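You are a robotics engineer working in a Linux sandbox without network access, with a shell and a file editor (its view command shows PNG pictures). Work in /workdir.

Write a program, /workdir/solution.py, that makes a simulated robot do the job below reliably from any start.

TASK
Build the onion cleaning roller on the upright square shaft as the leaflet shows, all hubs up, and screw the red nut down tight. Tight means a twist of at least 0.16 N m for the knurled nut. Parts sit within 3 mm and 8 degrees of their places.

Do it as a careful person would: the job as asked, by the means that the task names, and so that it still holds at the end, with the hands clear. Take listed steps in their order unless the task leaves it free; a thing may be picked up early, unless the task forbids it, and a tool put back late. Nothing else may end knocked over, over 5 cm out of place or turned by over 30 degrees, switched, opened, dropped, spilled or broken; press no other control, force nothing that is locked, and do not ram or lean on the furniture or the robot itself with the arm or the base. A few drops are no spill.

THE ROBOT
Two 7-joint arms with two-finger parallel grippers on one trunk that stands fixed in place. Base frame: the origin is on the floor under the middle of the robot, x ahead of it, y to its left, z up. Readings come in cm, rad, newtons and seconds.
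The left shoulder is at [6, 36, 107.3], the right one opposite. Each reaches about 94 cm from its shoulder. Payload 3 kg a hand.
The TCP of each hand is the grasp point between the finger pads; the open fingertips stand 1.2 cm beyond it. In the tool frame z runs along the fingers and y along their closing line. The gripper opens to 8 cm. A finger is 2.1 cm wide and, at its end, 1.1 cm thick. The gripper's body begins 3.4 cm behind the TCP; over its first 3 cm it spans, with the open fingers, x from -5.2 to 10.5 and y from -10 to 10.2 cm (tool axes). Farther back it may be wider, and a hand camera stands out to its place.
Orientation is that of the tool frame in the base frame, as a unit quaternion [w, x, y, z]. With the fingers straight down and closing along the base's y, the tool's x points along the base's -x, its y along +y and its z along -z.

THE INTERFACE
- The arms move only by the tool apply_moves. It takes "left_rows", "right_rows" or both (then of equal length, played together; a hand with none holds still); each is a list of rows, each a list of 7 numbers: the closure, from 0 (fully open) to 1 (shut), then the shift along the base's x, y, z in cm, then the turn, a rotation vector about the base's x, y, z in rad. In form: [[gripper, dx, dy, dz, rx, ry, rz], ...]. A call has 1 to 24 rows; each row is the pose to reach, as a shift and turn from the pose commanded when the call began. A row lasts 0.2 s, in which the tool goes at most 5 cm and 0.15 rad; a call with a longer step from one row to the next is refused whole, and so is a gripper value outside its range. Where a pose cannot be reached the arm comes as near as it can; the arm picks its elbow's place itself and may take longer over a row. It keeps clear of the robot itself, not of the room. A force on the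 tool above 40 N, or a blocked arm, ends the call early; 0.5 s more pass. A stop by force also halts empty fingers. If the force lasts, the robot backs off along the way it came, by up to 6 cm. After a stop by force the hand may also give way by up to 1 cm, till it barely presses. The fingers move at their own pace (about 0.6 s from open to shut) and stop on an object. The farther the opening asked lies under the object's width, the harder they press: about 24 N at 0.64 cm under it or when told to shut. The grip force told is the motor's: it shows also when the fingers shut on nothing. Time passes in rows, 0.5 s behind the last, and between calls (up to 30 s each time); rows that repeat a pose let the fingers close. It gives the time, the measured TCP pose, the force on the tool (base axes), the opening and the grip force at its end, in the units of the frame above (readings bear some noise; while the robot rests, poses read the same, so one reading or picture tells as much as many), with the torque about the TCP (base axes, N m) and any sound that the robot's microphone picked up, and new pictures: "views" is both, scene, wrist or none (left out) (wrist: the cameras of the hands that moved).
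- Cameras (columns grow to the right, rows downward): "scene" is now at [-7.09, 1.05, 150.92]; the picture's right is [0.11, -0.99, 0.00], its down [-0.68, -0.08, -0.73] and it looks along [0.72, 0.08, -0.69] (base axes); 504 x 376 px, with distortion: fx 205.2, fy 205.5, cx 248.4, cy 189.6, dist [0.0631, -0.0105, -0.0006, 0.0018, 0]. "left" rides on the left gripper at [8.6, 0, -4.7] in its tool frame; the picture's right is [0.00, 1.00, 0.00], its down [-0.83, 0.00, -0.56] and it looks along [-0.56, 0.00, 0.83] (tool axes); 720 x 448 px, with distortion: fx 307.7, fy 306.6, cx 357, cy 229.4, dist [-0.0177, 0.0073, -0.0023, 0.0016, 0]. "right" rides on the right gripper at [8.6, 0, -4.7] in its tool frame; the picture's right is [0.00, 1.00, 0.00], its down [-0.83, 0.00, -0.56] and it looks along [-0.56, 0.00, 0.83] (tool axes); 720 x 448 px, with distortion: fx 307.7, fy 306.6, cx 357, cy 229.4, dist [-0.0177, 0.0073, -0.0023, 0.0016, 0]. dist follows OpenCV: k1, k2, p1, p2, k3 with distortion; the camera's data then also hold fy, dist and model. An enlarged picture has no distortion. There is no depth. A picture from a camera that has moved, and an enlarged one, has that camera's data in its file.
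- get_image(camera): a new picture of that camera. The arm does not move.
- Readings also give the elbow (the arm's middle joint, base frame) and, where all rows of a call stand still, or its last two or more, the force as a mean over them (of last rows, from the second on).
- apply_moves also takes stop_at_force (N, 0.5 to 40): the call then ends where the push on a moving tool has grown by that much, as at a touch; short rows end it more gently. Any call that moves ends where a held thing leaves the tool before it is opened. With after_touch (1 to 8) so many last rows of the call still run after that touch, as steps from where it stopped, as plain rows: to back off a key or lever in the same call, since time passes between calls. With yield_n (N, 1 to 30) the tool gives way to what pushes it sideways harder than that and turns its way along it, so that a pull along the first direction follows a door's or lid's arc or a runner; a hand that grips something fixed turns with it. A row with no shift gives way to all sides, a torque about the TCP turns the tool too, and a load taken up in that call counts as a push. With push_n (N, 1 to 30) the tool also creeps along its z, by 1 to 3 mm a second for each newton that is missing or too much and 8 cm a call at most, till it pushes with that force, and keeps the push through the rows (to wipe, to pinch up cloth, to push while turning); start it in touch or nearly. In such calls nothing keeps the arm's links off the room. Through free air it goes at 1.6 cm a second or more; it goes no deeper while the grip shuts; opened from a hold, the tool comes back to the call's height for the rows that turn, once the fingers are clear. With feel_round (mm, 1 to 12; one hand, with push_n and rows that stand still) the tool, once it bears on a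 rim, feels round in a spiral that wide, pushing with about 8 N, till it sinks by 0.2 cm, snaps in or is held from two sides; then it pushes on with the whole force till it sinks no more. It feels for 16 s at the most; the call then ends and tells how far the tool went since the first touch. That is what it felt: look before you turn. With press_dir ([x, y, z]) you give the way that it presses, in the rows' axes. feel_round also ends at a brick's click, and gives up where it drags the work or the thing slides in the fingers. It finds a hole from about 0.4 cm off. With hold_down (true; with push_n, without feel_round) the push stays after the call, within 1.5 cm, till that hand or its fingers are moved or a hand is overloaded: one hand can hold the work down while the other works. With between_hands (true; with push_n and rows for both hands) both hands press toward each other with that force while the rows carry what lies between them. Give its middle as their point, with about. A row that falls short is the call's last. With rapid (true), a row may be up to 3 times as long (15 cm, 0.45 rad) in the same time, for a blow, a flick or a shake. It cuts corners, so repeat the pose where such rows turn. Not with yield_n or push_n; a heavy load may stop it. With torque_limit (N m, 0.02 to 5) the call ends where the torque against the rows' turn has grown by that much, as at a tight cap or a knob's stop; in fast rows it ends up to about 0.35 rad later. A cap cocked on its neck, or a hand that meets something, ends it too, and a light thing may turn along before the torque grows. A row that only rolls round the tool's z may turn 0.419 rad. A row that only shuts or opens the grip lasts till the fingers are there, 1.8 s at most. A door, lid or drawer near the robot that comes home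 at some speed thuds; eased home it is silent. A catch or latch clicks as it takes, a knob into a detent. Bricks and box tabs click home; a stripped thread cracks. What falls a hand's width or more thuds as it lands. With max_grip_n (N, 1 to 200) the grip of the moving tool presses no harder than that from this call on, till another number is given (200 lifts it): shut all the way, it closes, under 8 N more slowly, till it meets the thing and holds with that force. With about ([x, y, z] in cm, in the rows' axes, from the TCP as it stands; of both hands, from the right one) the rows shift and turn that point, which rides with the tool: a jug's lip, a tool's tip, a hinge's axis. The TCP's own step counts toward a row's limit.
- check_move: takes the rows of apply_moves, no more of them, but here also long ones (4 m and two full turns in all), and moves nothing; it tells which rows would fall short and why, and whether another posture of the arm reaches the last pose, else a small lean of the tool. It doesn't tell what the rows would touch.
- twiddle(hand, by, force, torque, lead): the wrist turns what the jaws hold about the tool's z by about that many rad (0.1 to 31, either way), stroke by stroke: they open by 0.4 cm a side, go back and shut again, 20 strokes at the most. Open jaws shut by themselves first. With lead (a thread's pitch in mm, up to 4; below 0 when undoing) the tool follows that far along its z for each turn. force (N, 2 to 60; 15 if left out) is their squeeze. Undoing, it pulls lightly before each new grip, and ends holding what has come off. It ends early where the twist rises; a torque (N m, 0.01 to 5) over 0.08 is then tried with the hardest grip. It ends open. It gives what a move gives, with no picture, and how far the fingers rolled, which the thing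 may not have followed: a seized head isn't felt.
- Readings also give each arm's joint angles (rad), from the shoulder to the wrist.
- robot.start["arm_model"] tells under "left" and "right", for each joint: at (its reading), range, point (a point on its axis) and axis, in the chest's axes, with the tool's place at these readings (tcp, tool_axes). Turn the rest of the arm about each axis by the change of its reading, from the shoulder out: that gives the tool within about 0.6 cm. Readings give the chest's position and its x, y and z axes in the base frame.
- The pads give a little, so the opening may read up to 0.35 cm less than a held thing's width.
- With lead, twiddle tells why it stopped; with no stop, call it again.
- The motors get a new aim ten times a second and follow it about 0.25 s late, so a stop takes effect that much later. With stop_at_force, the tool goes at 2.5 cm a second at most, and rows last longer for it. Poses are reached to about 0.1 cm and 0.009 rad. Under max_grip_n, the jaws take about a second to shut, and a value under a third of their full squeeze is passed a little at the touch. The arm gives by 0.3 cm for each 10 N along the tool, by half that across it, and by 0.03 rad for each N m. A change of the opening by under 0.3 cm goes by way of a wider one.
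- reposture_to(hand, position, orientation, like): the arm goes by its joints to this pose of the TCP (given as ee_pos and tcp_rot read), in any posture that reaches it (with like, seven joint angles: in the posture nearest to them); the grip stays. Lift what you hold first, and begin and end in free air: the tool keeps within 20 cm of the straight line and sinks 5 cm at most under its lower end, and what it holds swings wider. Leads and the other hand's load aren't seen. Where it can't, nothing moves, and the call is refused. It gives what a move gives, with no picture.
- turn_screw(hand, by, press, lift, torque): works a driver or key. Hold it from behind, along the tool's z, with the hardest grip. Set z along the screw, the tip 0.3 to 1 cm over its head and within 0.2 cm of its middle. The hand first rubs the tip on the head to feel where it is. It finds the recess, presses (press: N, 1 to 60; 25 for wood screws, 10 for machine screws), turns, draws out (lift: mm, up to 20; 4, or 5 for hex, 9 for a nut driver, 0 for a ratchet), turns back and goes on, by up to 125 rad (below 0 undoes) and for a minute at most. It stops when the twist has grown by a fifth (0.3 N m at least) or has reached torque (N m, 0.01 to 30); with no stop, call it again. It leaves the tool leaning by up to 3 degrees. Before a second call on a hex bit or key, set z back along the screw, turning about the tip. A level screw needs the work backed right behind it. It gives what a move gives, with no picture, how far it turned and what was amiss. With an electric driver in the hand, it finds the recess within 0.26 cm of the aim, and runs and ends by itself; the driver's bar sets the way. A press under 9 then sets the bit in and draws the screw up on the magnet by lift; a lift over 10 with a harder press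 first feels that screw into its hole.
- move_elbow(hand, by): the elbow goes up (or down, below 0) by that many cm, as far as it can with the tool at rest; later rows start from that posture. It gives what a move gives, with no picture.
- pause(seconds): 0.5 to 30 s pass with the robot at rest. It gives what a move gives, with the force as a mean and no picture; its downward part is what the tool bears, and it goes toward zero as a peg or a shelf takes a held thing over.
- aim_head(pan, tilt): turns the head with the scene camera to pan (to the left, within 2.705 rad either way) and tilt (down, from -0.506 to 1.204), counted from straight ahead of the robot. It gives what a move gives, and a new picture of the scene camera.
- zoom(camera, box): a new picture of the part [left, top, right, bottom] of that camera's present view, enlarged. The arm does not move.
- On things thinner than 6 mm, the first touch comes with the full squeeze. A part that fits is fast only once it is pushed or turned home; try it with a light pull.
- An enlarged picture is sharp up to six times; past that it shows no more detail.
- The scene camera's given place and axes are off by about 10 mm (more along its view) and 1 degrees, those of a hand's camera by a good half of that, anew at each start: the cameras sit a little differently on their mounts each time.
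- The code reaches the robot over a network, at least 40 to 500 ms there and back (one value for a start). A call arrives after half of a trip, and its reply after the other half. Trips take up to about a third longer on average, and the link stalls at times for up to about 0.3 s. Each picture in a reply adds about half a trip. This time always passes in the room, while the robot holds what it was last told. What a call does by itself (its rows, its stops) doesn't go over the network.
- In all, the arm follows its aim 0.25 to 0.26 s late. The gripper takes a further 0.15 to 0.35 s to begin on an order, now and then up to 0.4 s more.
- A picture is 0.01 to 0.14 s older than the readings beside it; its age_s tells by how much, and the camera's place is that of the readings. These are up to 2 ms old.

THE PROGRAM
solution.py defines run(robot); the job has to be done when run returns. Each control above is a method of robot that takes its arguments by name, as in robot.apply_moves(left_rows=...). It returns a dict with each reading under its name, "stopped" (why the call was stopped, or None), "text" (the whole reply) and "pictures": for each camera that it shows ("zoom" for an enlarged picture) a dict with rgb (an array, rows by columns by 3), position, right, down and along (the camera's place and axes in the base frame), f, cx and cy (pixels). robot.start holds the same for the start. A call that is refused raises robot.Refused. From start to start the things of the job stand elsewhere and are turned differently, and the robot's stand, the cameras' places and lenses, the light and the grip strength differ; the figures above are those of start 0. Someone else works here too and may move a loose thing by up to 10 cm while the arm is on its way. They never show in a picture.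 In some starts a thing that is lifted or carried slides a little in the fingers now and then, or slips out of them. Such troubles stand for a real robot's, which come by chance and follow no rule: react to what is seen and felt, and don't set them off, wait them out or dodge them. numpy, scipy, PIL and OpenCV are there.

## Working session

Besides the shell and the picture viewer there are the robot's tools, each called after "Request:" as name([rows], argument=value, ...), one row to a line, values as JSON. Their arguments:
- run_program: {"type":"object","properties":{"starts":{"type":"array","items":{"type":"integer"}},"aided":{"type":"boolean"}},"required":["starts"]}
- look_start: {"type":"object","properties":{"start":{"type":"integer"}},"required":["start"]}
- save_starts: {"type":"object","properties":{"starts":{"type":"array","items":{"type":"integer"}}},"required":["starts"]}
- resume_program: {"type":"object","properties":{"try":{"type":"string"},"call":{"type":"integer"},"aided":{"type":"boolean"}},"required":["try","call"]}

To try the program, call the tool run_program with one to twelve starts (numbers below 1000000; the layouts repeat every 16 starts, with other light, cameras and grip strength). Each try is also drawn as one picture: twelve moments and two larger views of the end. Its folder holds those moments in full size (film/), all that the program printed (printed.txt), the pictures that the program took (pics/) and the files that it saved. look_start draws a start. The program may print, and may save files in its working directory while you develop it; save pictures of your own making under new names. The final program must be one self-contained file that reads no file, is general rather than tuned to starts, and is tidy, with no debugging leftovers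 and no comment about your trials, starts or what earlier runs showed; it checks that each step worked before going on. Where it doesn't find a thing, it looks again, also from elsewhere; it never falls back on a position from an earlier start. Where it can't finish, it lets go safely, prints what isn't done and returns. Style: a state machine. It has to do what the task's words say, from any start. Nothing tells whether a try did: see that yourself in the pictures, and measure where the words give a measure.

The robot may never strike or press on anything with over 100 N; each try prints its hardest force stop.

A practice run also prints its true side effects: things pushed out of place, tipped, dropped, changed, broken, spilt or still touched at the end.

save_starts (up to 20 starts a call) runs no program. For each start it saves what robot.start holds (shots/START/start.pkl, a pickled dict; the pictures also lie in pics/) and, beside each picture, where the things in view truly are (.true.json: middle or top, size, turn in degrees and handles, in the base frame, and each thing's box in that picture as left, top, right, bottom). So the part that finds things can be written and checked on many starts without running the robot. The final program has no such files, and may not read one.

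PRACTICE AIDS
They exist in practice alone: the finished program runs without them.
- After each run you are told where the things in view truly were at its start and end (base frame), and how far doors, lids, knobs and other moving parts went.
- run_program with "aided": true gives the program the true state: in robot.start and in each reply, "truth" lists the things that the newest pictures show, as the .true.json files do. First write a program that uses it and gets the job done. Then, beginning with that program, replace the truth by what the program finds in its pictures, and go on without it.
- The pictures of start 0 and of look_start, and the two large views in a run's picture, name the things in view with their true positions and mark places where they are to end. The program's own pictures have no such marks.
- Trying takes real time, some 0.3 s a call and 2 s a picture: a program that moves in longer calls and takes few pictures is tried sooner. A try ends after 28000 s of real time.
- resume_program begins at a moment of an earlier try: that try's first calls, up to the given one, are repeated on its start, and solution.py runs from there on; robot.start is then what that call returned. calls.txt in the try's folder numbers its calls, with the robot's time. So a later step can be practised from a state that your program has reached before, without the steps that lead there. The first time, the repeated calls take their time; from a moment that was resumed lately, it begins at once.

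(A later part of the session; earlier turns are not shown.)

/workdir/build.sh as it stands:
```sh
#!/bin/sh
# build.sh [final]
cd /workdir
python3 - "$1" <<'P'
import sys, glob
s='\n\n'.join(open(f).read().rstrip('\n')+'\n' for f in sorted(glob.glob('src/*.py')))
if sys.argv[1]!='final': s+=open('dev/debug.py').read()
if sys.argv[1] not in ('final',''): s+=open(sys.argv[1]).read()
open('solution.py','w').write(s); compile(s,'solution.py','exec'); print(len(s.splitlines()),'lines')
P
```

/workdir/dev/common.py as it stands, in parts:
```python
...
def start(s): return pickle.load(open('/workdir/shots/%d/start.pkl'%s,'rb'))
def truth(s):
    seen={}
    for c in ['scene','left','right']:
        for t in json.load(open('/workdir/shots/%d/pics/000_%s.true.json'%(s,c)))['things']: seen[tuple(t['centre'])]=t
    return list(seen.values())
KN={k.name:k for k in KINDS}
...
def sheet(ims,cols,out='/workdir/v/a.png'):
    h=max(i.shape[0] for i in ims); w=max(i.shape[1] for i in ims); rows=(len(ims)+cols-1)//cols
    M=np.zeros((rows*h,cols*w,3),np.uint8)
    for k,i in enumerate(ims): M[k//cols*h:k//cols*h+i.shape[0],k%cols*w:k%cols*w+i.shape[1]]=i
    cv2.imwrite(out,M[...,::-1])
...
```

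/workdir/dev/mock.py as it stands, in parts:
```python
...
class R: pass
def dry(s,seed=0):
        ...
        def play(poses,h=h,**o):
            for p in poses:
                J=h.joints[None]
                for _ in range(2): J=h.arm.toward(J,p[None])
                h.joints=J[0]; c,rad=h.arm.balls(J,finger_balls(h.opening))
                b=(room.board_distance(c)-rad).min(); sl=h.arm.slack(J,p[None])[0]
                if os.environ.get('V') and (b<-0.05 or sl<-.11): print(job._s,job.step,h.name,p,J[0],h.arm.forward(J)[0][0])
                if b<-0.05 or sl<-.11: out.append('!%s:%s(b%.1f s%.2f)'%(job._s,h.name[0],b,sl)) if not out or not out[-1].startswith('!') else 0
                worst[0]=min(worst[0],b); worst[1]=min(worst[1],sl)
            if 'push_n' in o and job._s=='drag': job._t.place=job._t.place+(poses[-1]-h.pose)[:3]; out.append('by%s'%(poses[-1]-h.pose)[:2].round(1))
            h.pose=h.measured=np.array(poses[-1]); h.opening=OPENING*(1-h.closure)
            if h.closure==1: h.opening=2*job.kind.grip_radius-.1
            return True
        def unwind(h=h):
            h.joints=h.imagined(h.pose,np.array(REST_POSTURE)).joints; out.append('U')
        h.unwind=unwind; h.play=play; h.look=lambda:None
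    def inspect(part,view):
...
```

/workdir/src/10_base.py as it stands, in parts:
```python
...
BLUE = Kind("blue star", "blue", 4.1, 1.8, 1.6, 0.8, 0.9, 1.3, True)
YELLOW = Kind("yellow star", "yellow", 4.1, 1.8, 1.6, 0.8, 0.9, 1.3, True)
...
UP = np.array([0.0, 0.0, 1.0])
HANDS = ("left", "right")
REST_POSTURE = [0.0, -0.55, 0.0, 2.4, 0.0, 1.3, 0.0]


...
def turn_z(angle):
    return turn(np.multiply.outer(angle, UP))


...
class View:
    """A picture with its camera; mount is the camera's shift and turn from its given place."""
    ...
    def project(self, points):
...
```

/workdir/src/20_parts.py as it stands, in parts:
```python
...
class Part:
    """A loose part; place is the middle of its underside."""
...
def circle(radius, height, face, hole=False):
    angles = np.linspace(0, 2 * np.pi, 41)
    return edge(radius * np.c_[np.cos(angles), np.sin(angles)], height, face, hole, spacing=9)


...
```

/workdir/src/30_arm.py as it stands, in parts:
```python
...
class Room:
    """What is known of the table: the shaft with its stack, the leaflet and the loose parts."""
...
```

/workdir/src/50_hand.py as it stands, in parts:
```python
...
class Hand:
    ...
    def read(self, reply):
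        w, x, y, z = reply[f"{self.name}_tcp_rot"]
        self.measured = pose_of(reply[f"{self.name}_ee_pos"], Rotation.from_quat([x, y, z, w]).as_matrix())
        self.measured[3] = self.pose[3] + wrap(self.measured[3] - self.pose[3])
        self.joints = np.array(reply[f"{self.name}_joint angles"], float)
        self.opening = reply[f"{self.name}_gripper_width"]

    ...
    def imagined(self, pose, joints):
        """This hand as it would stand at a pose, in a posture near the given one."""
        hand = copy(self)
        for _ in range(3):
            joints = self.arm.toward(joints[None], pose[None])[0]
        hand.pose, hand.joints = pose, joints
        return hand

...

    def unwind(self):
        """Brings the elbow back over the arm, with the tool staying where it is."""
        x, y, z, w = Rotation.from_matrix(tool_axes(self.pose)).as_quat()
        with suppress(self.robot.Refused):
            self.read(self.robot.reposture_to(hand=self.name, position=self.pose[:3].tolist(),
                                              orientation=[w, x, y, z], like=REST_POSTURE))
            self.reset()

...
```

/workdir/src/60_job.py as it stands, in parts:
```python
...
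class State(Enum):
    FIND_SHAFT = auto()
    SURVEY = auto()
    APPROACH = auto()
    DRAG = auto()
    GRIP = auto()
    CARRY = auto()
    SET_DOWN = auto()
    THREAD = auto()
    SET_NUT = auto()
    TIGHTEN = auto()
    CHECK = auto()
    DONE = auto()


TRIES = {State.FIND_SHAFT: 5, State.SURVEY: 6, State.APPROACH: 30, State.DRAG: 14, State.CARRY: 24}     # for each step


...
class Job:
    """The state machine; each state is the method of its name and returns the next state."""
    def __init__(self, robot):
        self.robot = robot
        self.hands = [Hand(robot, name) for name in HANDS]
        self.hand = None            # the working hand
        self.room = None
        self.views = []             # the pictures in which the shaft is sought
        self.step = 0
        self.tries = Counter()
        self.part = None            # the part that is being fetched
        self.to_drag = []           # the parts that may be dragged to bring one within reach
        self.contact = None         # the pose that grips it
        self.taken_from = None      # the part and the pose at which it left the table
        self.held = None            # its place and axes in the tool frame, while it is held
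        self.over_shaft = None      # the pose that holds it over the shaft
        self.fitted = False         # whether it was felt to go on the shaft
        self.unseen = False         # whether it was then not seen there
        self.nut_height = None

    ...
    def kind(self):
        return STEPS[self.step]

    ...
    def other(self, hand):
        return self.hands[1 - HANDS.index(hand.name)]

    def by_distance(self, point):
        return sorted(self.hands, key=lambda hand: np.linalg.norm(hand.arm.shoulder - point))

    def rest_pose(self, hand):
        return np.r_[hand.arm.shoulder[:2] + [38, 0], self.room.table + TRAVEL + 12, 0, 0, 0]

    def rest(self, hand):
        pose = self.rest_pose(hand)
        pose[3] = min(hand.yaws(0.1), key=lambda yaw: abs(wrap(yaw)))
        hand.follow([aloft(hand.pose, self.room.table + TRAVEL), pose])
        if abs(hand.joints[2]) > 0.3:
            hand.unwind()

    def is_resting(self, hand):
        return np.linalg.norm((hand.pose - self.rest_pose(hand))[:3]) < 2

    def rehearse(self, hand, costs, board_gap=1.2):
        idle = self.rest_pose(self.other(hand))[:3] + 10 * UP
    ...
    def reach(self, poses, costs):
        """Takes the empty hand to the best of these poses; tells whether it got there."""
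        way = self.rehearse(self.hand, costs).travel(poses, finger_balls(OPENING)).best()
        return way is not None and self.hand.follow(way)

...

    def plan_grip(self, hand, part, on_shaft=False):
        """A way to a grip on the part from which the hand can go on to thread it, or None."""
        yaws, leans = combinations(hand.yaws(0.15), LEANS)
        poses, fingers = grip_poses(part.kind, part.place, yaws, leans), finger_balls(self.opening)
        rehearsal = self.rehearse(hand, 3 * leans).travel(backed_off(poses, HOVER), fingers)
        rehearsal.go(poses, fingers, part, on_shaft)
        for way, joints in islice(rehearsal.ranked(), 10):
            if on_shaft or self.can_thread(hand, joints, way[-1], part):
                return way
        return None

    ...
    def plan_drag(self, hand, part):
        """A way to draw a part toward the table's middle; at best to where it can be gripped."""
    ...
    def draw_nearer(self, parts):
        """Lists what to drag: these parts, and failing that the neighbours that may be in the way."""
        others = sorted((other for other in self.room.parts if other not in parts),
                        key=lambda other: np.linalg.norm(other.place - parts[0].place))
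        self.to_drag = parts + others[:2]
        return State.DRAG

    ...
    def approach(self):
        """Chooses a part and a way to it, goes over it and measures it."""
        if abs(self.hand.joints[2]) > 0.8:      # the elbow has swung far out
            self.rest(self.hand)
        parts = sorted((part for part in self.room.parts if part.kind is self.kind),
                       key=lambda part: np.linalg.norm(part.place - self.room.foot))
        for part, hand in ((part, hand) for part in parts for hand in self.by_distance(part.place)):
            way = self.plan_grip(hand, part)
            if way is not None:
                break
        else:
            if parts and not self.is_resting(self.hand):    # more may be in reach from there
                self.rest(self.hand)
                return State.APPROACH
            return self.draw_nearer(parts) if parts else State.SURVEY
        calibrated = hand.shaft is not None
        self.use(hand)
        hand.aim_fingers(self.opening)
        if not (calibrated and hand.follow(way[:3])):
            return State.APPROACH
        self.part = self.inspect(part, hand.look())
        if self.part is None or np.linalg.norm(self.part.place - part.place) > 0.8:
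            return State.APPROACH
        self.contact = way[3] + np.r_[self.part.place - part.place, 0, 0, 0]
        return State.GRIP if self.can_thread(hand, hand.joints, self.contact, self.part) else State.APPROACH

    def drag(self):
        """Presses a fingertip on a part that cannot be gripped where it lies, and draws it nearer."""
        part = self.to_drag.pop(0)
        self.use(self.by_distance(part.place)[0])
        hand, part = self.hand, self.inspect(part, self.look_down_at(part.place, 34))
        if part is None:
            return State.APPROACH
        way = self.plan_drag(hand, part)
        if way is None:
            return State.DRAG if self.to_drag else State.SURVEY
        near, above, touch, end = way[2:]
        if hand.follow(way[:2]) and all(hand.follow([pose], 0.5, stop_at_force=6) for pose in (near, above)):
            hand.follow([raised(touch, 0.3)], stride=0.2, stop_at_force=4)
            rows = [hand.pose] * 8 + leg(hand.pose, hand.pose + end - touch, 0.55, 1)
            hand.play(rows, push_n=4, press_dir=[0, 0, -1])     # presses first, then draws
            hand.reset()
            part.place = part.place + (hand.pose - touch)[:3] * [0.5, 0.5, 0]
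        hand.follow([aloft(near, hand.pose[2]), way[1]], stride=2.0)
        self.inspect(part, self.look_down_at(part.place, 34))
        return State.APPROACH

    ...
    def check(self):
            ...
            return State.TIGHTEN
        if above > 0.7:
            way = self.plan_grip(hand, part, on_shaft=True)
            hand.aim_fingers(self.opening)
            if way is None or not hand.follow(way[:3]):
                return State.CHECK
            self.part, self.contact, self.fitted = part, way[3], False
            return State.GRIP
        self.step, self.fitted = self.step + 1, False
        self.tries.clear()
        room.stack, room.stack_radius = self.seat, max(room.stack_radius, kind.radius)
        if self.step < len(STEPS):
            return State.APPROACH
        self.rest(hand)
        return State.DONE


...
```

```bash
cd /workdir; ./build.sh; cd dev; V=1 python3 mock.py 14 2>&1 | cut -c1-260 | tail -120
```

```text
1560 lines
approach 0 right [ 44.09 -19.58 107.31   1.2    0.     0.6 ] [ 0.4  -0.11  0.17  2.17 -0.32  1.58 -0.56]
carry 0 right [ 62.8 -30.9  78.9  -1.2   0.    0. ] [ 0.15  0.55 -0.06  2.12  0.07  0.47  1.24]
approach 1 right [ 64.   -17.5  105.4   -0.81   0.     0.  ] [ 0.28  0.2   0.03  1.86 -0.01  1.09  1.12]
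carry 1 right [ 54.2  -25.4   79.23  -0.36   0.     0.  ] [ 0.22  0.4  -0.    2.4   0.    0.34  0.57]
approach 2 right [ 64.   -17.5  105.4   -0.67   0.     0.  ] [ 0.27  0.2   0.05  1.86 -0.01  1.09  0.99]
carry 2 right [ 78.35 -15.91  79.47  -1.27   0.     0.6 ] [0.09 1.1  0.09 1.09 0.57 1.13 1.11]
approach 3 right [ 64.   -17.5  105.4   -1.43   0.     0.  ] [ 0.27  0.2   0.04  1.86 -0.01  1.09  1.74]
carry 3 right [ 54.01 -14.08  79.     2.02   0.     0.3 ] [ 0.27  0.49  0.18  2.22 -0.76  0.57 -0.91]
approach 4 right [ 63.96 -17.41 105.4    2.02   0.     0.3 ] [ 0.13  0.2   0.28  1.88 -0.4   1.09 -1.43]
approach 4 right [ 44.01 -36.   116.4    0.02   0.     0.  ] [-0.14 -0.57  0.12  2.38  0.06  1.33 -0.08]
drag 4 right [ 44.01 -36.   116.4    0.02   0.     0.  ] [-0.14 -0.57  0.12  2.38  0.06  1.33 -0.08]
approach 4 right [82.69 -7.4  99.31  2.72 -0.    0.6 ] [ 0.22  0.8   0.31  1.23 -0.88  0.88 -1.83]
carry 4 right [82.04 -6.2  79.69  2.57  0.    0.45] [ 0.28  1.18  0.27  1.   -0.83  0.86 -1.7 ]
approach 5 right [ 64.   -17.5  105.4    2.29   0.     0.  ] [-0.09  0.21  0.42  1.86 -0.1   1.09 -1.92]
carry 5 right [ 48.1  -10.7   78.9    2.29   0.     0.  ] [ 0.1   0.44  0.37  2.39 -0.44  0.37 -1.43]
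approach 6 right [ 64.   -17.5  105.4    2.29   0.     0.  ] [-0.19  0.23  0.53  1.86 -0.13  1.09 -1.9 ]
carry 6 right [ 81.2  -29.18  79.8   -1.01   0.     0.15] [0.04 1.07 0.04 1.09 0.11 1.06 1.01]
approach 7 right [ 64.02 -17.54 105.4   -1.01   0.     0.15] [0.17 0.22 0.11 1.82 0.13 1.15 1.23]
carry 7 right [40.9  -8.5  78.9  -0.56  0.    0.  ] [ 0.39  0.34  0.22  2.55 -0.28  0.27  1.43]
approach 8 right [ 64.   -17.5  105.4   -0.95   0.     0.  ] [ 0.09  0.2   0.24  1.86 -0.05  1.09  1.29]
approach 8 right [ 44.01 -36.   116.4    0.05   0.     0.  ] [ 0.01 -0.57 -0.    2.38 -0.    1.33 -0.05]
drag 8 right [ 44.01 -36.   116.4    0.05   0.     0.  ] [ 0.01 -0.57 -0.    2.38 -0.    1.33 -0.05]
drag 8 right [ 89.31 -40.71  99.31   2.45   0.     0.6 ] [-0.02  0.81  0.02  1.22 -0.59  0.72 -2.09]
approach 8 right [ 83.39 -24.91  99.31   3.05   0.     0.6 ] [-0.07  0.6   0.24  1.62 -0.65  0.4  -2.43]
approach 8 right [ 44.01 -36.   116.4    0.05   0.     0.  ] [-0.09 -0.57  0.08  2.38  0.04  1.33 -0.09]
drag 8 right [ 44.01 -36.   116.4    0.05   0.     0.  ] [-0.09 -0.57  0.08  2.38  0.04  1.33 -0.09]
approach 8 right [ 88.02 -39.08  99.31   2.65   0.     0.6 ] [-0.14  0.73  0.16  1.37 -0.67  0.59 -2.22]
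approach 8 right [ 44.01 -36.   116.4    0.05   0.     0.  ] [-0.11 -0.57  0.09  2.38  0.05  1.33 -0.1 ]
drag 8 right [ 44.01 -36.   116.4    0.05   0.     0.  ] [-0.11 -0.57  0.09  2.38  0.05  1.33 -0.1 ]
drag 8 right [ 87.74 -35.96  99.31   2.45   0.     0.6 ] [-0.04  0.75  0.13  1.3  -0.73  0.75 -1.96]
approach 8 right [ 79.79 -31.26  99.31  -1.65   0.     0.6 ] [-0.01  0.69 -0.09  1.32  0.7   1.23  1.3 ]
approach 8 right [ 44.01 -36.   116.4    0.05   0.     0.  ] [ 0.12 -0.57 -0.1   2.38 -0.06  1.33  0.  ]
drag 8 right [ 44.01 -36.   116.4    0.05   0.     0.  ] [ 0.12 -0.57 -0.1   2.38 -0.06  1.33  0.  ]
drag 8 right [ 88.75 -35.06  99.31   2.15   0.     0.6 ] [ 0.16  0.89 -0.1   1.03 -0.54  1.   -1.79]
approach 8 right [ 68.1  -27.42  99.31   2.85   0.     0.6 ] [ 0.25  0.18 -0.15  2.21 -0.82  0.27 -1.99]
approach 8 right [ 44.01 -36.   116.4    0.05   0.     0.  ] [ 0.08 -0.57 -0.06  2.38 -0.04  1.33 -0.02]
drag 8 right [ 44.01 -36.   116.4    0.05   0.     0.  ] [ 0.08 -0.57 -0.06  2.38 -0.04  1.33 -0.02]
drag 8 right [ 88.75 -35.06  99.31   2.15   0.     0.6 ] [ 0.14  0.89 -0.06  1.03 -0.58  1.01 -1.78]
approach 8 right [ 65.74 -33.11  99.31  -1.65   0.     0.6 ] [ 0.27  0.28 -0.4   1.97  0.81  1.11  1.08]
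approach 8 right [ 47.63 -35.52 114.4   -0.23   0.     0.1 ] [ 0.38 -0.41 -0.33  2.26 -0.1   1.36  0.34] [ 47.63 -35.52 114.4 ]
approach 8 right [ 46.42 -35.68 115.07  -0.14   0.     0.07] [ 0.38 -0.47 -0.32  2.3  -0.13  1.36  0.27] [ 46.42 -35.68 115.07]
approach 8 right [ 45.22 -35.84 115.73  -0.04   0.     0.03] [ 0.39 -0.54 -0.32  2.34 -0.16  1.35  0.2 ] [ 45.22 -35.84 115.73]
approach 8 right [ 44.01 -36.   116.4    0.05   0.     0.  ] [ 0.4  -0.6  -0.32  2.38 -0.19  1.35  0.13] [ 44.01 -36.   116.4 ]
approach 8 right [ 44.01 -36.   116.4    0.05   0.     0.  ] [ 0.4  -0.6  -0.32  2.38 -0.19  1.35  0.13] [ 44.01 -36.   116.4 ]
approach 8 right [ 44.01 -36.   116.4    0.05   0.     0.  ] [ 0.4  -0.6  -0.32  2.38 -0.19  1.35  0.13] [ 44.01 -36.   116.4 ]
approach 8 right [ 44.01 -36.   116.4    0.05   0.     0.  ] [ 0.4  -0.6  -0.32  2.38 -0.19  1.35  0.13] [ 44.01 -36.   116.4 ]
approach 8 right [ 44.01 -36.   116.4    0.05   0.     0.  ] [ 0.01 -0.57 -0.01  2.38 -0.    1.33 -0.05]
drag 8 right [ 44.01 -36.   116.4    0.05   0.     0.  ] [ 0.01 -0.57 -0.01  2.38 -0.    1.33 -0.05]
approach 8 right [ 88.57 -32.56  99.31   2.15   0.     0.6 ] [ 0.14  0.9  -0.    1.   -0.63  1.05 -1.74]
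carry 8 right [ 89.76 -34.1   79.8    3.35   0.     0.3 ] [-0.19  1.26  0.39  0.91 -0.42  0.74 -3.2 ]
approach 9 right [ 63.91 -17.52 105.4    3.33   0.     0.3 ] [-0.37  0.09  0.69  2.13 -0.15  0.66 -2.91]
carry 9 right [ 38.31 -17.03  79.     0.63   0.     0.3 ] [-0.39  0.41  0.83  2.56 -0.58  0.69  0.33]
approach 10 right [ 63.98 -17.41 105.4    1.81   0.     0.3 ] [-0.56  0.43  1.1   1.79 -0.7   1.31 -1.05]
carry 10 right [ 65.34 -29.36  79.47  -0.74   0.     0.6 ] [-0.03  0.79  0.04  1.61  0.39  1.23  0.52]
approach 11 right [ 64.   -17.5  105.4   -1.05   0.     0.  ] [ 0.27  0.2   0.04  1.86 -0.01  1.09  1.37]
carry 11 right [ 44.67 -27.52  79.33  -0.6    0.     0.15] [ 0.23  0.24 -0.01  2.64  0.31  0.37  0.53]
approach 12 right [ 64.03 -17.54 105.4   -0.94   0.     0.15] [ 0.28  0.23 -0.01  1.81  0.16  1.16  1.14]
carry 12 right [ 44.   -17.8   78.9   -0.64   0.     0.  ] [ 0.37  0.29  0.06  2.63 -0.08  0.22  1.14]
approach 13 right [ 64.   -17.5  105.4   -0.64   0.     0.  ] [ 0.27  0.2   0.04  1.86 -0.01  1.09  0.95]
carry 13 right [ 32.28 -10.6   79.     0.56   0.     0.15] [ 0.5   0.22  0.24  2.72 -0.07  0.36  0.24]
approach 14 right [ 64.05 -17.49 105.4    0.17   0.     0.15] [ 0.23  0.29  0.08  1.7  -0.    1.3   0.14]
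carry 14 right [ 35.02 -38.54  79.    -0.13   0.     0.3 ] [ 0.07  0.12 -0.14  2.85  0.07  0.48 -0.02]
approach 15 right [ 64.1  -17.49 105.4    0.1    0.     0.3 ] [0.26 0.39 0.03 1.54 0.05 1.51 0.19]
carry 15 right [ 37.63 -25.29  79.19   0.25   0.     0.45] [0.26 0.24 0.05 2.61 0.02 0.74 0.04]
check 16 right [ 44.01 -36.   116.4   -0.04   0.     0.  ] [ 0.23 -0.58 -0.18  2.38 -0.1   1.33  0.13] [ 44.01 -36.   116.4 ]
check 16 right [ 44.01 -36.   116.4   -0.04   0.     0.  ] [ 0.23 -0.58 -0.18  2.38 -0.1   1.33  0.13] [ 44.01 -36.   116.4 ]
check 16 right [ 44.01 -36.   116.4   -0.04   0.     0.  ] [ 0.23 -0.58 -0.18  2.38 -0.1   1.33  0.13] [ 44.01 -36.   116.4 ]
check 16 right [ 44.01 -36.   116.4   -0.04   0.     0.  ] [ 0.23 -0.58 -0.18  2.38 -0.1   1.33  0.13] [ 44.01 -36.   116.4 ]
14 0 ok 119 [-3.56  0.  ] 2:[ 78. -14.]0.60 A4 DRAG4[ 90. -11.] by[-6.7  4.3] A4 4:[83. -7.]0.45 A8 DRAG8[ 93. -44.] DRAG8[ 92. -25.] by[-8. -0.] A8 A8 DRAG8[ 93. -44.] by[-1.6  4.7] A8 A8 DRAG8[ 91. -39.] DRAG8[ 84. -25.] by[-7.5 -2.8] A8 A8 DRAG8[ 91. -39.] 
```

View /workdir/shots/14/pics/000_scene.png

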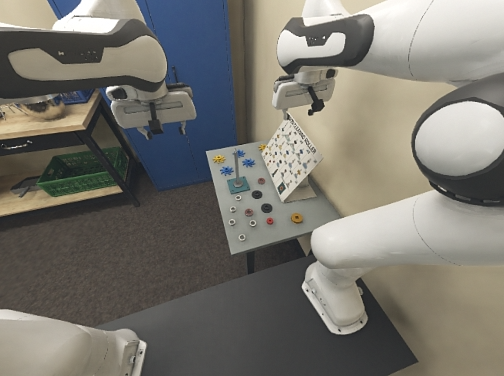

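```bash
cd /workdir/dev; cat common.py; cat > t30.py <<'E'
from common import *
L=pickle.load(open('/workdir/dev/layouts.pkl','rb'))
class R: pass
s=14
r=R(); r.start=start(s); job=Job(r); P,B=L[s]; P=P.copy(); P[2]=74; B=B.copy(); B[2]=74
print(P,B)
room=job.room=Room(P,B)
true=[Part(KN[t['name']],np.r_[t['centre'][:2],74.],1,turn_z(np.radians(t['yaw']))) for t in truth(s)]
for t in true: print(t.kind.name,t.place)
h=job.hands[1]; job.hand=h; job.step=8
for pos in ((92.8,-43.6),(91.2,-38.9),(90,-36)):
  for q3 in (0,-.1,.1,-.4,.4,.8):
    far=Part(YELLOW,np.r_[pos,74.],1,turn_z(0.3))
    room.parts=[far]+[t for t in true if t.kind is BLUE and t.place[0]>90]
    room.stack=job.seat; room.stack_radius=4.1
    q=np.array(REST_POSTURE); q[2]=q3; q[0]=-q3
    hh=h.imagined(job.rest_pose(h),q)
    t0=time.time()
    g=job.plan_grip(hh,far); w=job.plan_drag(hh,far)
    print(pos,q3,hh.joints,'grip',g and g[-1],'drag',w and (w[-2],(w[-1]-w[-2])[:2]),round(time.time()-t0,1))
E
python3 t30.py
```

```text
import sys, glob, pickle, json, time, types, os
import numpy as np, cv2
np.set_printoptions(precision=2, suppress=True, linewidth=170)
src=''.join(open(f).read()+'\n\n' for f in sorted(glob.glob('/workdir/src/*.py')))
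S=types.ModuleType('S'); sys.modules['S']=S; exec(compile(src,'S','exec'),S.__dict__)
globals().update({k:v for k,v in S.__dict__.items() if not k.startswith('__')})
def start(s): return pickle.load(open('/workdir/shots/%d/start.pkl'%s,'rb'))
def truth(s):
    seen={}
    for c in ['scene','left','right']:
        for t in json.load(open('/workdir/shots/%d/pics/000_%s.true.json'%(s,c)))['things']: seen[tuple(t['centre'])]=t
    return list(seen.values())
KN={k.name:k for k in KINDS}
def rgb(log): return np.clip(np.exp(log)-10,0,255).astype('u1')
def sheet(ims,cols,out='/workdir/v/a.png'):
    h=max(i.shape[0] for i in ims); w=max(i.shape[1] for i in ims); rows=(len(ims)+cols-1)//cols
    M=np.zeros((rows*h,cols*w,3),np.uint8)
    for k,i in enumerate(ims): M[k//cols*h:k//cols*h+i.shape[0],k%cols*w:k%cols*w+i.shape[1]]=i
    cv2.imwrite(out,M[...,::-1])
def draw(view,kind,place,axes,hidden=None,col=(0,255,0)):
    im=np.ascontiguousarray(view.picture['rgb']).copy()
    if im.mean()<90: im=np.clip(im*1.5,0,255).astype('u1')
    if hidden is not None: im[hidden]=im[hidden]//2+np.array([60,0,60],'u1')
    eye=axes.T@(view.place-place)
    point,tangent,face,wall=np.moveaxis(OUTLINES[kind],1,0)
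    vis=np.zeros(len(point),bool)
    for n in (face,wall): vis|=n@eye>np.sum(point*n,-1)+0.1
    for u in view.project(point[vis]@axes.T+place): cv2.circle(im,(int(u[0]*16),int(u[1]*16)),20,col,-1,cv2.LINE_AA,4)
    return im
def log(run):
    d=glob.glob('/workdir/runs/%s*'%run)[0]
    return pickle.load(open(d+'/log.pkl','rb'))
def vw(e):
    p=dict(e['pic']); p['rgb']=cv2.imdecode(p.pop('png'),1); return View(p,e['mount'])
def tr(e,name,place):
    c=[t for t in e['truth'] or [] if t['name']==name]
    return min(c,key=lambda t:np.linalg.norm(np.array(t['centre'])-place)) if c else None
[ 64.  -17.5  74. ] [ 65.5  -37.    74.     4.63]
ball bearing [ 62.8 -30.9  74. ]
end flange [ 54.2 -25.4  74. ]
blue star [ 77.7 -13.8  74. ]
white spacer [ 54.5 -15.1  74. ]
yellow star [ 90.2 -11.4  74. ]
white spacer [ 48.1 -10.7  74. ]
blue star [ 91.9 -25.3  74. ]
white spacer [40.9 -8.5 74. ]
yellow star [ 92.8 -43.6  74. ]
white spacer [ 31.8 -10.9  74. ]
blue star [ 80.9 -28.7  74. ]
end flange [ 44.2 -27.2  74. ]
ball bearing [ 44.  -17.8  74. ]
white spacer [ 37.4 -17.7  74. ]
drive pulley [ 33.9 -38.4  74. ]
knurled nut [ 36.  -25.7  74. ]
(92.8, -43.6) 0 [-0.   -0.57  0.    2.38 -0.    1.33  0.  ] grip None drag None 10.1
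(92.8, -43.6) -0.1 [ 0.09 -0.57 -0.07  2.38 -0.04  1.33  0.04] grip None drag None 8.9
(92.8, -43.6) 0.1 [-0.09 -0.57  0.07  2.38  0.04  1.33 -0.04] grip None drag None 9.2
(92.8, -43.6) -0.4 [ 0.35 -0.59 -0.28  2.38 -0.16  1.34  0.15] grip [ 92.56 -43.38  76.59   2.4    0.     0.75] drag (array([ 87.54, -37.77,  76.01,  -2.1 ,  -0.  ,   0.3 ]), array([-2.51,  7.6 ])) 3.1
(92.8, -43.6) 0.4 [-0.35 -0.59  0.28  2.38  0.16  1.34 -0.15] grip None drag None 8.5
(92.8, -43.6) 0.8 [-0.62 -0.66  0.48  2.37  0.29  1.38 -0.28] grip None drag None 6.6
(91.2, -38.9) 0 [-0.   -0.57  0.    2.38 -0.    1.33  0.  ] grip None drag None 0.5
(91.2, -38.9) -0.1 [ 0.09 -0.57 -0.07  2.38 -0.04  1.33  0.04] grip None drag None 0.5
(91.2, -38.9) 0.1 [-0.09 -0.57  0.07  2.38  0.04  1.33 -0.04] grip None drag None 0.4
(91.2, -38.9) -0.4 [ 0.35 -0.59 -0.28  2.38 -0.16  1.34  0.15] grip [ 91.08 -38.79  76.54   2.4    0.     0.45] drag None 0.7
(91.2, -38.9) 0.4 [-0.35 -0.59  0.28  2.38  0.16  1.34 -0.15] grip None drag None 0.5
(91.2, -38.9) 0.8 [-0.62 -0.66  0.48  2.37  0.29  1.38 -0.28] grip None drag None 0.3
(90, -36) 0 [-0.   -0.57  0.    2.38 -0.    1.33  0.  ] grip None drag (array([ 84.18, -31.23,  76.08,  -1.9 ,  -0.  ,   0.5 ]), array([-5.98,  5.31])) 2.6
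(90, -36) -0.1 [ 0.09 -0.57 -0.07  2.38 -0.04  1.33  0.04] grip None drag (array([ 84.06, -31.52,  76.06,  -1.8 ,  -0.  ,   0.4 ]), array([-5.98,  5.31])) 2.5
(90, -36) 0.1 [-0.09 -0.57  0.07  2.38  0.04  1.33 -0.04] grip None drag (array([ 84.18, -31.23,  76.08,  -1.9 ,  -0.  ,   0.5 ]), array([-5.98,  5.31])) 2.8
(90, -36) -0.4 [ 0.35 -0.59 -0.28  2.38 -0.16  1.34  0.15] grip [ 89.9  -36.12  76.54  -2.25  -0.     0.45] drag (array([ 83.98, -31.68,  75.95,  -1.7 ,  -0.  ,   0.2 ]), array([-5.98,  5.31])) 3.9
(90, -36) 0.4 [-0.35 -0.59  0.28  2.38  0.16  1.34 -0.15] grip None drag (array([ 83.95, -31.96,  76.06,  -1.7 ,  -0.  ,   0.4 ]), array([-5.98,  5.31])) 3.1
(90, -36) 0.8 [-0.62 -0.66  0.48  2.37  0.29  1.38 -0.28] grip None drag None 2.4
```

```bash
cd /workdir/dev; cat > t31.py <<'E'
from common import *
L=pickle.load(open('/workdir/dev/layouts.pkl','rb'))
s=14
st=start(s); v=View(st['pictures']['scene']); P,B=L[s]
im=cv2.resize(np.ascontiguousarray(st['pictures']['scene']['rgb']),None,fx=2.5,fy=2.5,interpolation=cv2.INTER_CUBIC)
im=np.clip(im*1.3,0,255).astype('u1')
for y,col in ((-57,(255,0,0)),(-65,(0,255,0)),(-75,(0,0,255))):
    pts=np.c_[np.arange(20,260,6.),np.full(40,y),np.zeros(40)]
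    for u in v.project(pts)*2.5: cv2.circle(im,(int(u[0]),int(u[1])),2,col,-1)
sheet([im],1)
E
python3 t31.py
```

```text
(no output)
```

View /workdir/v/a.png

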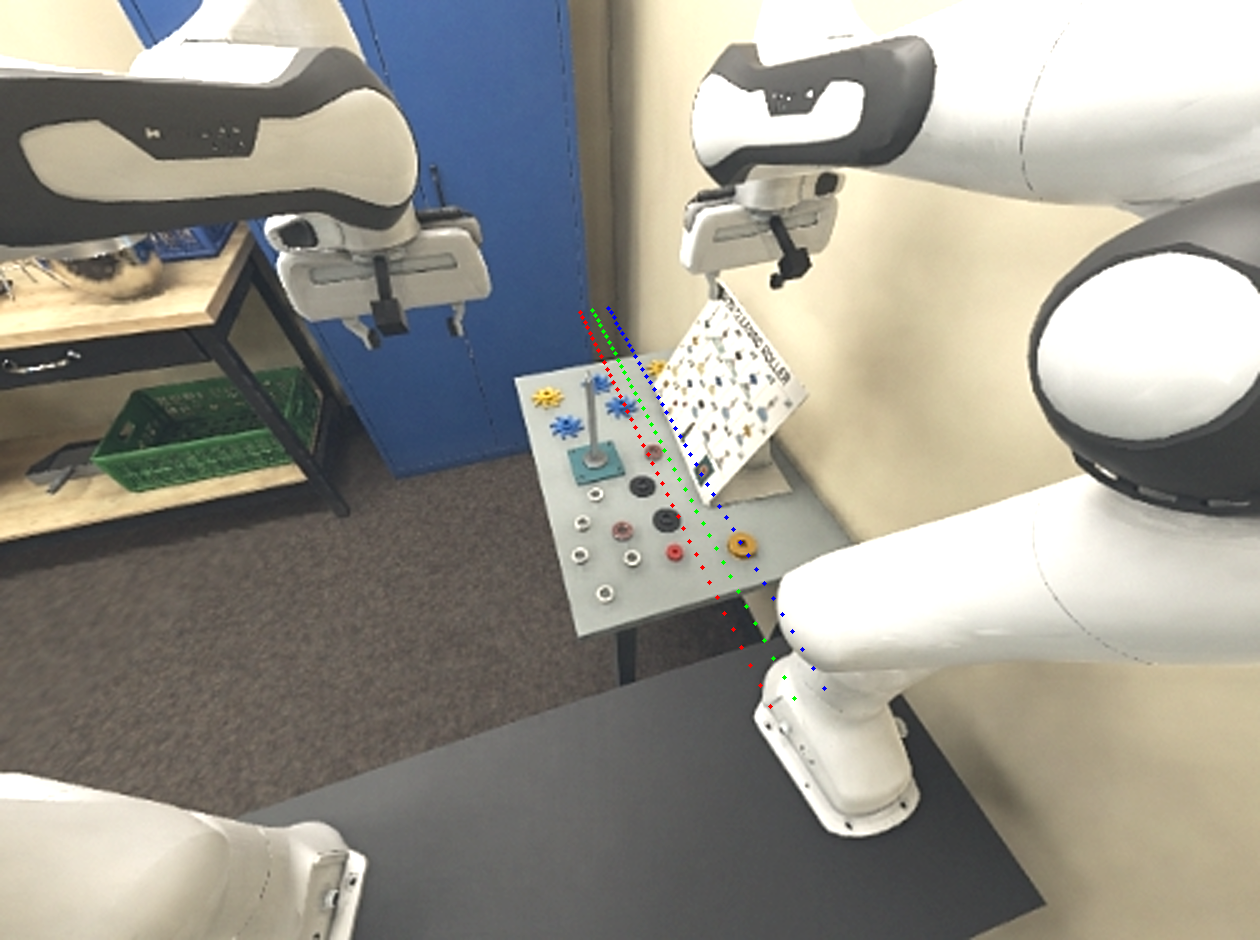

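```bash
cd /workdir; python3 - <<'E'
import re
def sub(f,a,b):
    s=open(f).read(); assert s.count(a)==1,(f,a,s.count(a)); open(f,'w').write(s.replace(a,b))
sub('src/10_base.py','''REST_POSTURE = [0.0, -0.55, 0.0, 2.4, 0.0, 1.3, 0.0]
''','''REST_POSTURE = np.array([0.0, -0.55, 0.0, 2.4, 0.0, 1.3, 0.0])
SWIVEL = np.array([-1.0, 0.0, 1.0, 0.0, 0.0, 0.0, 0.0])     # swings the elbow round the arm
''')
sub('src/50_hand.py','''    def unwind(self):
        """Brings the elbow back over the arm, with the tool staying where it is."""
''','''    def reposture(self, joints):
        """Takes the posture nearest to these joint angles, with the tool staying where it is."""
''')
sub('src/50_hand.py','like=REST_POSTURE))','like=joints.tolist()))')
sub('src/60_job.py','hand.unwind()','hand.reposture(REST_POSTURE)')
sub('src/60_job.py','''    DRAG = auto()
''','''    SWING_ELBOW = auto()
    DRAG = auto()
''')
sub('src/60_job.py','''TRIES = {State.FIND_SHAFT: 5, State.SURVEY: 6, State.APPROACH: 30, State.DRAG: 14, State.CARRY: 24}     # for each step
''','''# How often a state may be entered during one step of the leaflet; eight times if not listed.
TRIES = {State.FIND_SHAFT: 5, State.APPROACH: 36, State.SWING_ELBOW: 24, State.DRAG: 14, State.CARRY: 24}
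SWIVELS = (0.0, -0.4, 0.4, -0.8, 0.8)
''')
sub('src/60_job.py','''        self.to_drag = [] ''','''        self.swivels = []           # the elbow's settings not yet tried for reaching it
        self.to_drag = [] ''')
sub('src/60_job.py','''    def is_resting(self, hand):
        return np.linalg.norm((hand.pose - self.rest_pose(hand))[:3]) < 2

''','')
sub('src/60_job.py','''    def plan_grip(self, hand, part, on_shaft=False):''','''    def wanted(self):
        """The loose parts that would serve for this step, the nearest to the shaft first."""
        return sorted((part for part in self.room.parts if part.kind is self.kind),
                      key=lambda part: np.linalg.norm(part.place - self.room.foot))

    def choose(self, hands):
        """The first wanted part that one of these hands can grip: (part, hand, way), or None."""
        for part in self.wanted():
            for hand in sorted(hands, key=lambda hand: np.linalg.norm(hand.arm.shoulder - part.place)):
                way = self.plan_grip(hand, part)
                if way is not None:
                    return part, hand, way
        return None

    def plan_grip(self, hand, part, on_shaft=False):''')
sub('src/60_job.py','''        others = sorted((other for other in self.room.parts if other not in parts),
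                        key=lambda other: np.linalg.norm(other.place - parts[0].place))
        self.to_drag = parts + others[:2]
''','''        def distance(other):
            return np.linalg.norm(other.place - parts[0].place)

        others = [other for other in self.room.parts if other not in parts and distance(other) < 20]
        self.to_drag = parts + sorted(others, key=distance)[:2]
''')
sub('src/60_job.py','''        parts = sorted((part for part in self.room.parts if part.kind is self.kind),
                       key=lambda part: np.linalg.norm(part.place - self.room.foot))
        for part, hand in ((part, hand) for part in parts for hand in self.by_distance(part.place)):
            way = self.plan_grip(hand, part)
            if way is not None:
                break
        else:
            if parts and not self.is_resting(self.hand):    # more may be in reach from there
                self.rest(self.hand)
                return State.APPROACH
            return self.draw_nearer(parts) if parts else State.SURVEY
        calibrated''','''        choice = self.choose(self.hands)
        if choice is None:
            return State.SWING_ELBOW if self.wanted() else State.SURVEY
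        part, hand, way = choice
        calibrated''')
sub('src/60_job.py','''    def drag(self):
''','''    def swing_elbow(self):
        """Rests the hands, and sets an elbow so that a wanted part comes within reach."""
        self.rest(self.hand)
        while self.swivels:
            posture = REST_POSTURE + self.swivels.pop(0) * SWIVEL
            for hand in self.hands:
                swung = hand.imagined(hand.pose, posture)
                if self.choose([swung]) is not None:
                    hand.reposture(swung.joints)
                    return State.APPROACH
        return self.draw_nearer(self.wanted())

    def drag(self):
''')
sub('src/60_job.py','''        part = self.to_drag.pop(0)
''','''        part, self.swivels = self.to_drag.pop(0), list(SWIVELS)
''')
sub('src/60_job.py','''        self.step, self.fitted = self.step + 1, False
''','''        self.step, self.fitted, self.swivels = self.step + 1, False, list(SWIVELS)
''')
sub('src/60_job.py','''        self.swivels = []           # the elbow's settings not yet tried for reaching it
''','''        self.swivels = list(SWIVELS)    # the elbow's settings not yet tried for reaching it
''')
sub('dev/mock.py','''        def unwind(h=h):
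            h.joints=h.imagined(h.pose,np.array(REST_POSTURE)).joints; out.append('U')
        h.unwind=unwind''','''        def unwind(q,h=h):
            h.joints=h.imagined(h.pose,q).joints; out.append('U%.1f'%q[2])
        h.reposture=unwind''')
sub('dev/mock.py','if b<-0.05 or sl<-.11: out','if b<-0.05 and np.linalg.norm(p[:3]-job.rest_pose(h)[:3])>6 or sl<-.11: out')
E
./build.sh; cd dev; (python3 mock.py 14 14:1 14:2 14:3 0 1 2 3 4 5 > /tmp/m1.txt 2>&1 &  python3 mock.py 6 7 8 9 10 11 12 13 15 15:1 > /tmp/m2.txt 2>&1; wait); cat /tmp/m1.txt /tmp/m2.txt | cut -c1-600
```

```text
1583 lines
Still running in the background as job /tmp/bash_jobs.1000/f42b1b4ec7c6 (pid 4381).
```

```bash
cat /tmp/m1.txt /tmp/m2.txt | cut -c1-600
```

```text
14 0 ok 28 [-14.34   0.04] 2:[ 78. -14.]0.60 U-0.3 A4 4:[ 90. -11.]0.60 !approach:r(b-2.0 s0.77) U0.0 U-0.3 A8 !approach:r(b-0.8 s0.59) 8:[ 93. -44.]0.60 !grip:r(b-2.4 s0.42) 10:[ 92. -25.]0.75 !swing_elbow:r(b-1.2 s0.75) U0.0 U0.0 A14 15:[ 36. -26.]0.45
14 1 ok 50 [-10.56   0.01] 2:[ 81. -17.]0.60 U-0.3 A4 4:[89. -7.]0.60 7:[ 40. -21.]0.45 !swing_elbow:r(b-0.8 s0.69) U0.0 U-0.5 A8 !approach:r(b-3.6 s0.76) 8:[ 93. -48.]0.60 !grip:r(b-3.5 s0.41) U0.0 U0.0 A10 10:[ 92. -23.]0.75 DRAG14[ 33. -42.] by[5.4 5.9] A14 15:[ 35. -27.]0.45 U0.0
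14 2 **STUCK 8 survey did not succeed** 176 [-6.53  0.01] 2:[ 80. -16.]0.60 U-0.5 A4 !approach:r(b-3.2 s0.73) 4:[91. -9.]0.75 U0.0 DRAG8[ 95. -47.] SURVEY8 A8 DRAG8[ 95. -47.] SURVEY8 A8 DRAG8[ 95. -47.] SURVEY8 A8 DRAG8[ 95. -47.] SURVEY8 A8 DRAG8[ 95. -47.] SURVEY8 A8 !swing_elbow:r(b-0.3 s0.57) U0.0 DRAG8[ 95. -47.] SURVEY8 A8 DRAG8[ 95. -47.] SURVEY8 A8 DRAG8[ 95. -47.] SURVEY8 A8 !swing_elbow:r(b-0.6 s0.56) DRAG8[ 95. -47.] !drag:r(b-0.5 s0.72)
14 3 **STUCK 8 survey did not succeed** 280 [-8.9  -0.02] U-0.5 A4 !approach:r(b-3.9 s0.75) 4:[ 95. -43.]0.75 !grip:r(b-3.2 s0.40) U0.0 DRAG8[ 93. -11.] DRAG8[ 93. -27.] by[-8.   0.4] A8 DRAG8[ 93. -11.] DRAG8[ 85. -26.] by[-8.   0.4] A8 DRAG8[ 93. -11.] SURVEY8 A8 DRAG8[ 93. -11.] SURVEY8 A8 DRAG8[ 93. -11.] SURVEY8 A8 DRAG8[ 93. -11.] SURVEY8 A8 DRAG8[ 93. -11.] SURVEY8 A8 DRAG8[ 93. -11.] SURVEY8 A8 DRAG8[ 93. -11.] SURVEY8 A8 DRAG8[ 93. -11.] SURVEY8 A8 DRAG8[ 93. -11.]
0 0 ok 20 [1.68 0.02] U0.0 U0.0
1 0 ok 18 [2.05 0.29] U0.0 14:[ 90. -26.]0.45
2 0 ok 19 [2.02 0.12] U0.0 U0.0
3 0 ok 20 [1.98 0.11] 8:[92. 30.]0.45 14:[ 92. -26.]0.45 U0.0
4 0 ok 31 [1.33 0.09] A1 1:[81. -5.]0.60 U0.0 U-0.5 A14 A14 U0.0 U0.5 A14 14:[ 91. -24.]0.60 U0.0
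5 0 ok 26 [2.65 0.06] U0.0 U0.0
6 0 ok 20 [1.64 0.19] 6:[80. 11.]0.45 U0.0 U0.0 U0.0
7 0 ok 21 [2.68 0.18] U0.0 8:[92. 33.]0.45
8 0 ok 37 [0.8  0.16] U0.0 DRAG8[94. 31.] by[-7.7 -2.1] A8 14:[ 90. -26.]0.45 U0.0
9 0 ok 27 [2.06 0.06] U0.0 2:[81.  7.]0.75 U0.0 8:[92. 34.]0.45 U0.0
10 0 ok 30 [2.4  0.17] U0.0 8:[92. 33.]0.45
11 0 ok 29 [1.36 0.06] 1:[81. -2.]0.45 8:[93. 34.]0.45
12 0 ok 23 [2.03 0.01] U0.0 U0.0 U0.0
13 0 ok 23 [1.65 0.1 ] U0.0 8:[91. 31.]0.60 U0.0 14:[ 88. -26.]0.60
15 0 ok 42 [2.25 0.11] 1:[80.  8.]0.60 2:[75. 25.]0.45 8:[90. 44.]0.60 U0.0 15:[ 74. -18.]0.60
15 1 ok 70 [2.66 0.02] 1:[79.  6.]0.45 U0.0 U0.0 A14 14:[ 88. -15.]0.45 DRAG15[ 78. -21.] by[2.1 7.7] A15 U0.0
```

```bash
cd /workdir/dev; cat > t31.py <<'E'
from common import *
L=pickle.load(open('/workdir/dev/layouts.pkl','rb'))
ims=[]
for s in (0,3,8,14,15,5):
    st=start(s); v=View(st['pictures']['scene']); P,B=L[s]; B=B.copy(); B[2]=74
    im=cv2.resize(np.ascontiguousarray(st['pictures']['scene']['rgb']),None,fx=3,fy=3,interpolation=cv2.INTER_CUBIC)
    back=np.array([np.cos(B[3]),np.sin(B[3]),0]); side=np.cross(back,UP)
    for d,col in ((0,(255,255,0)),(20,(255,0,0)),(30,(0,255,0))):
        pts=B[:3]+back*d+np.outer(np.arange(-60,61,3),side)
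        for u in v.project(pts)*3: cv2.circle(im,(int(u[0]),int(u[1])),2,col,-1)
    c=(v.project(B[:3]+back*5)*3).astype(int)
    ims.append(im[max(c[1]-200,0):c[1]+200,max(c[0]-330,0):c[0]+330])
sheet(ims,2)
E
python3 t31.py
```

```text
(no output)
```

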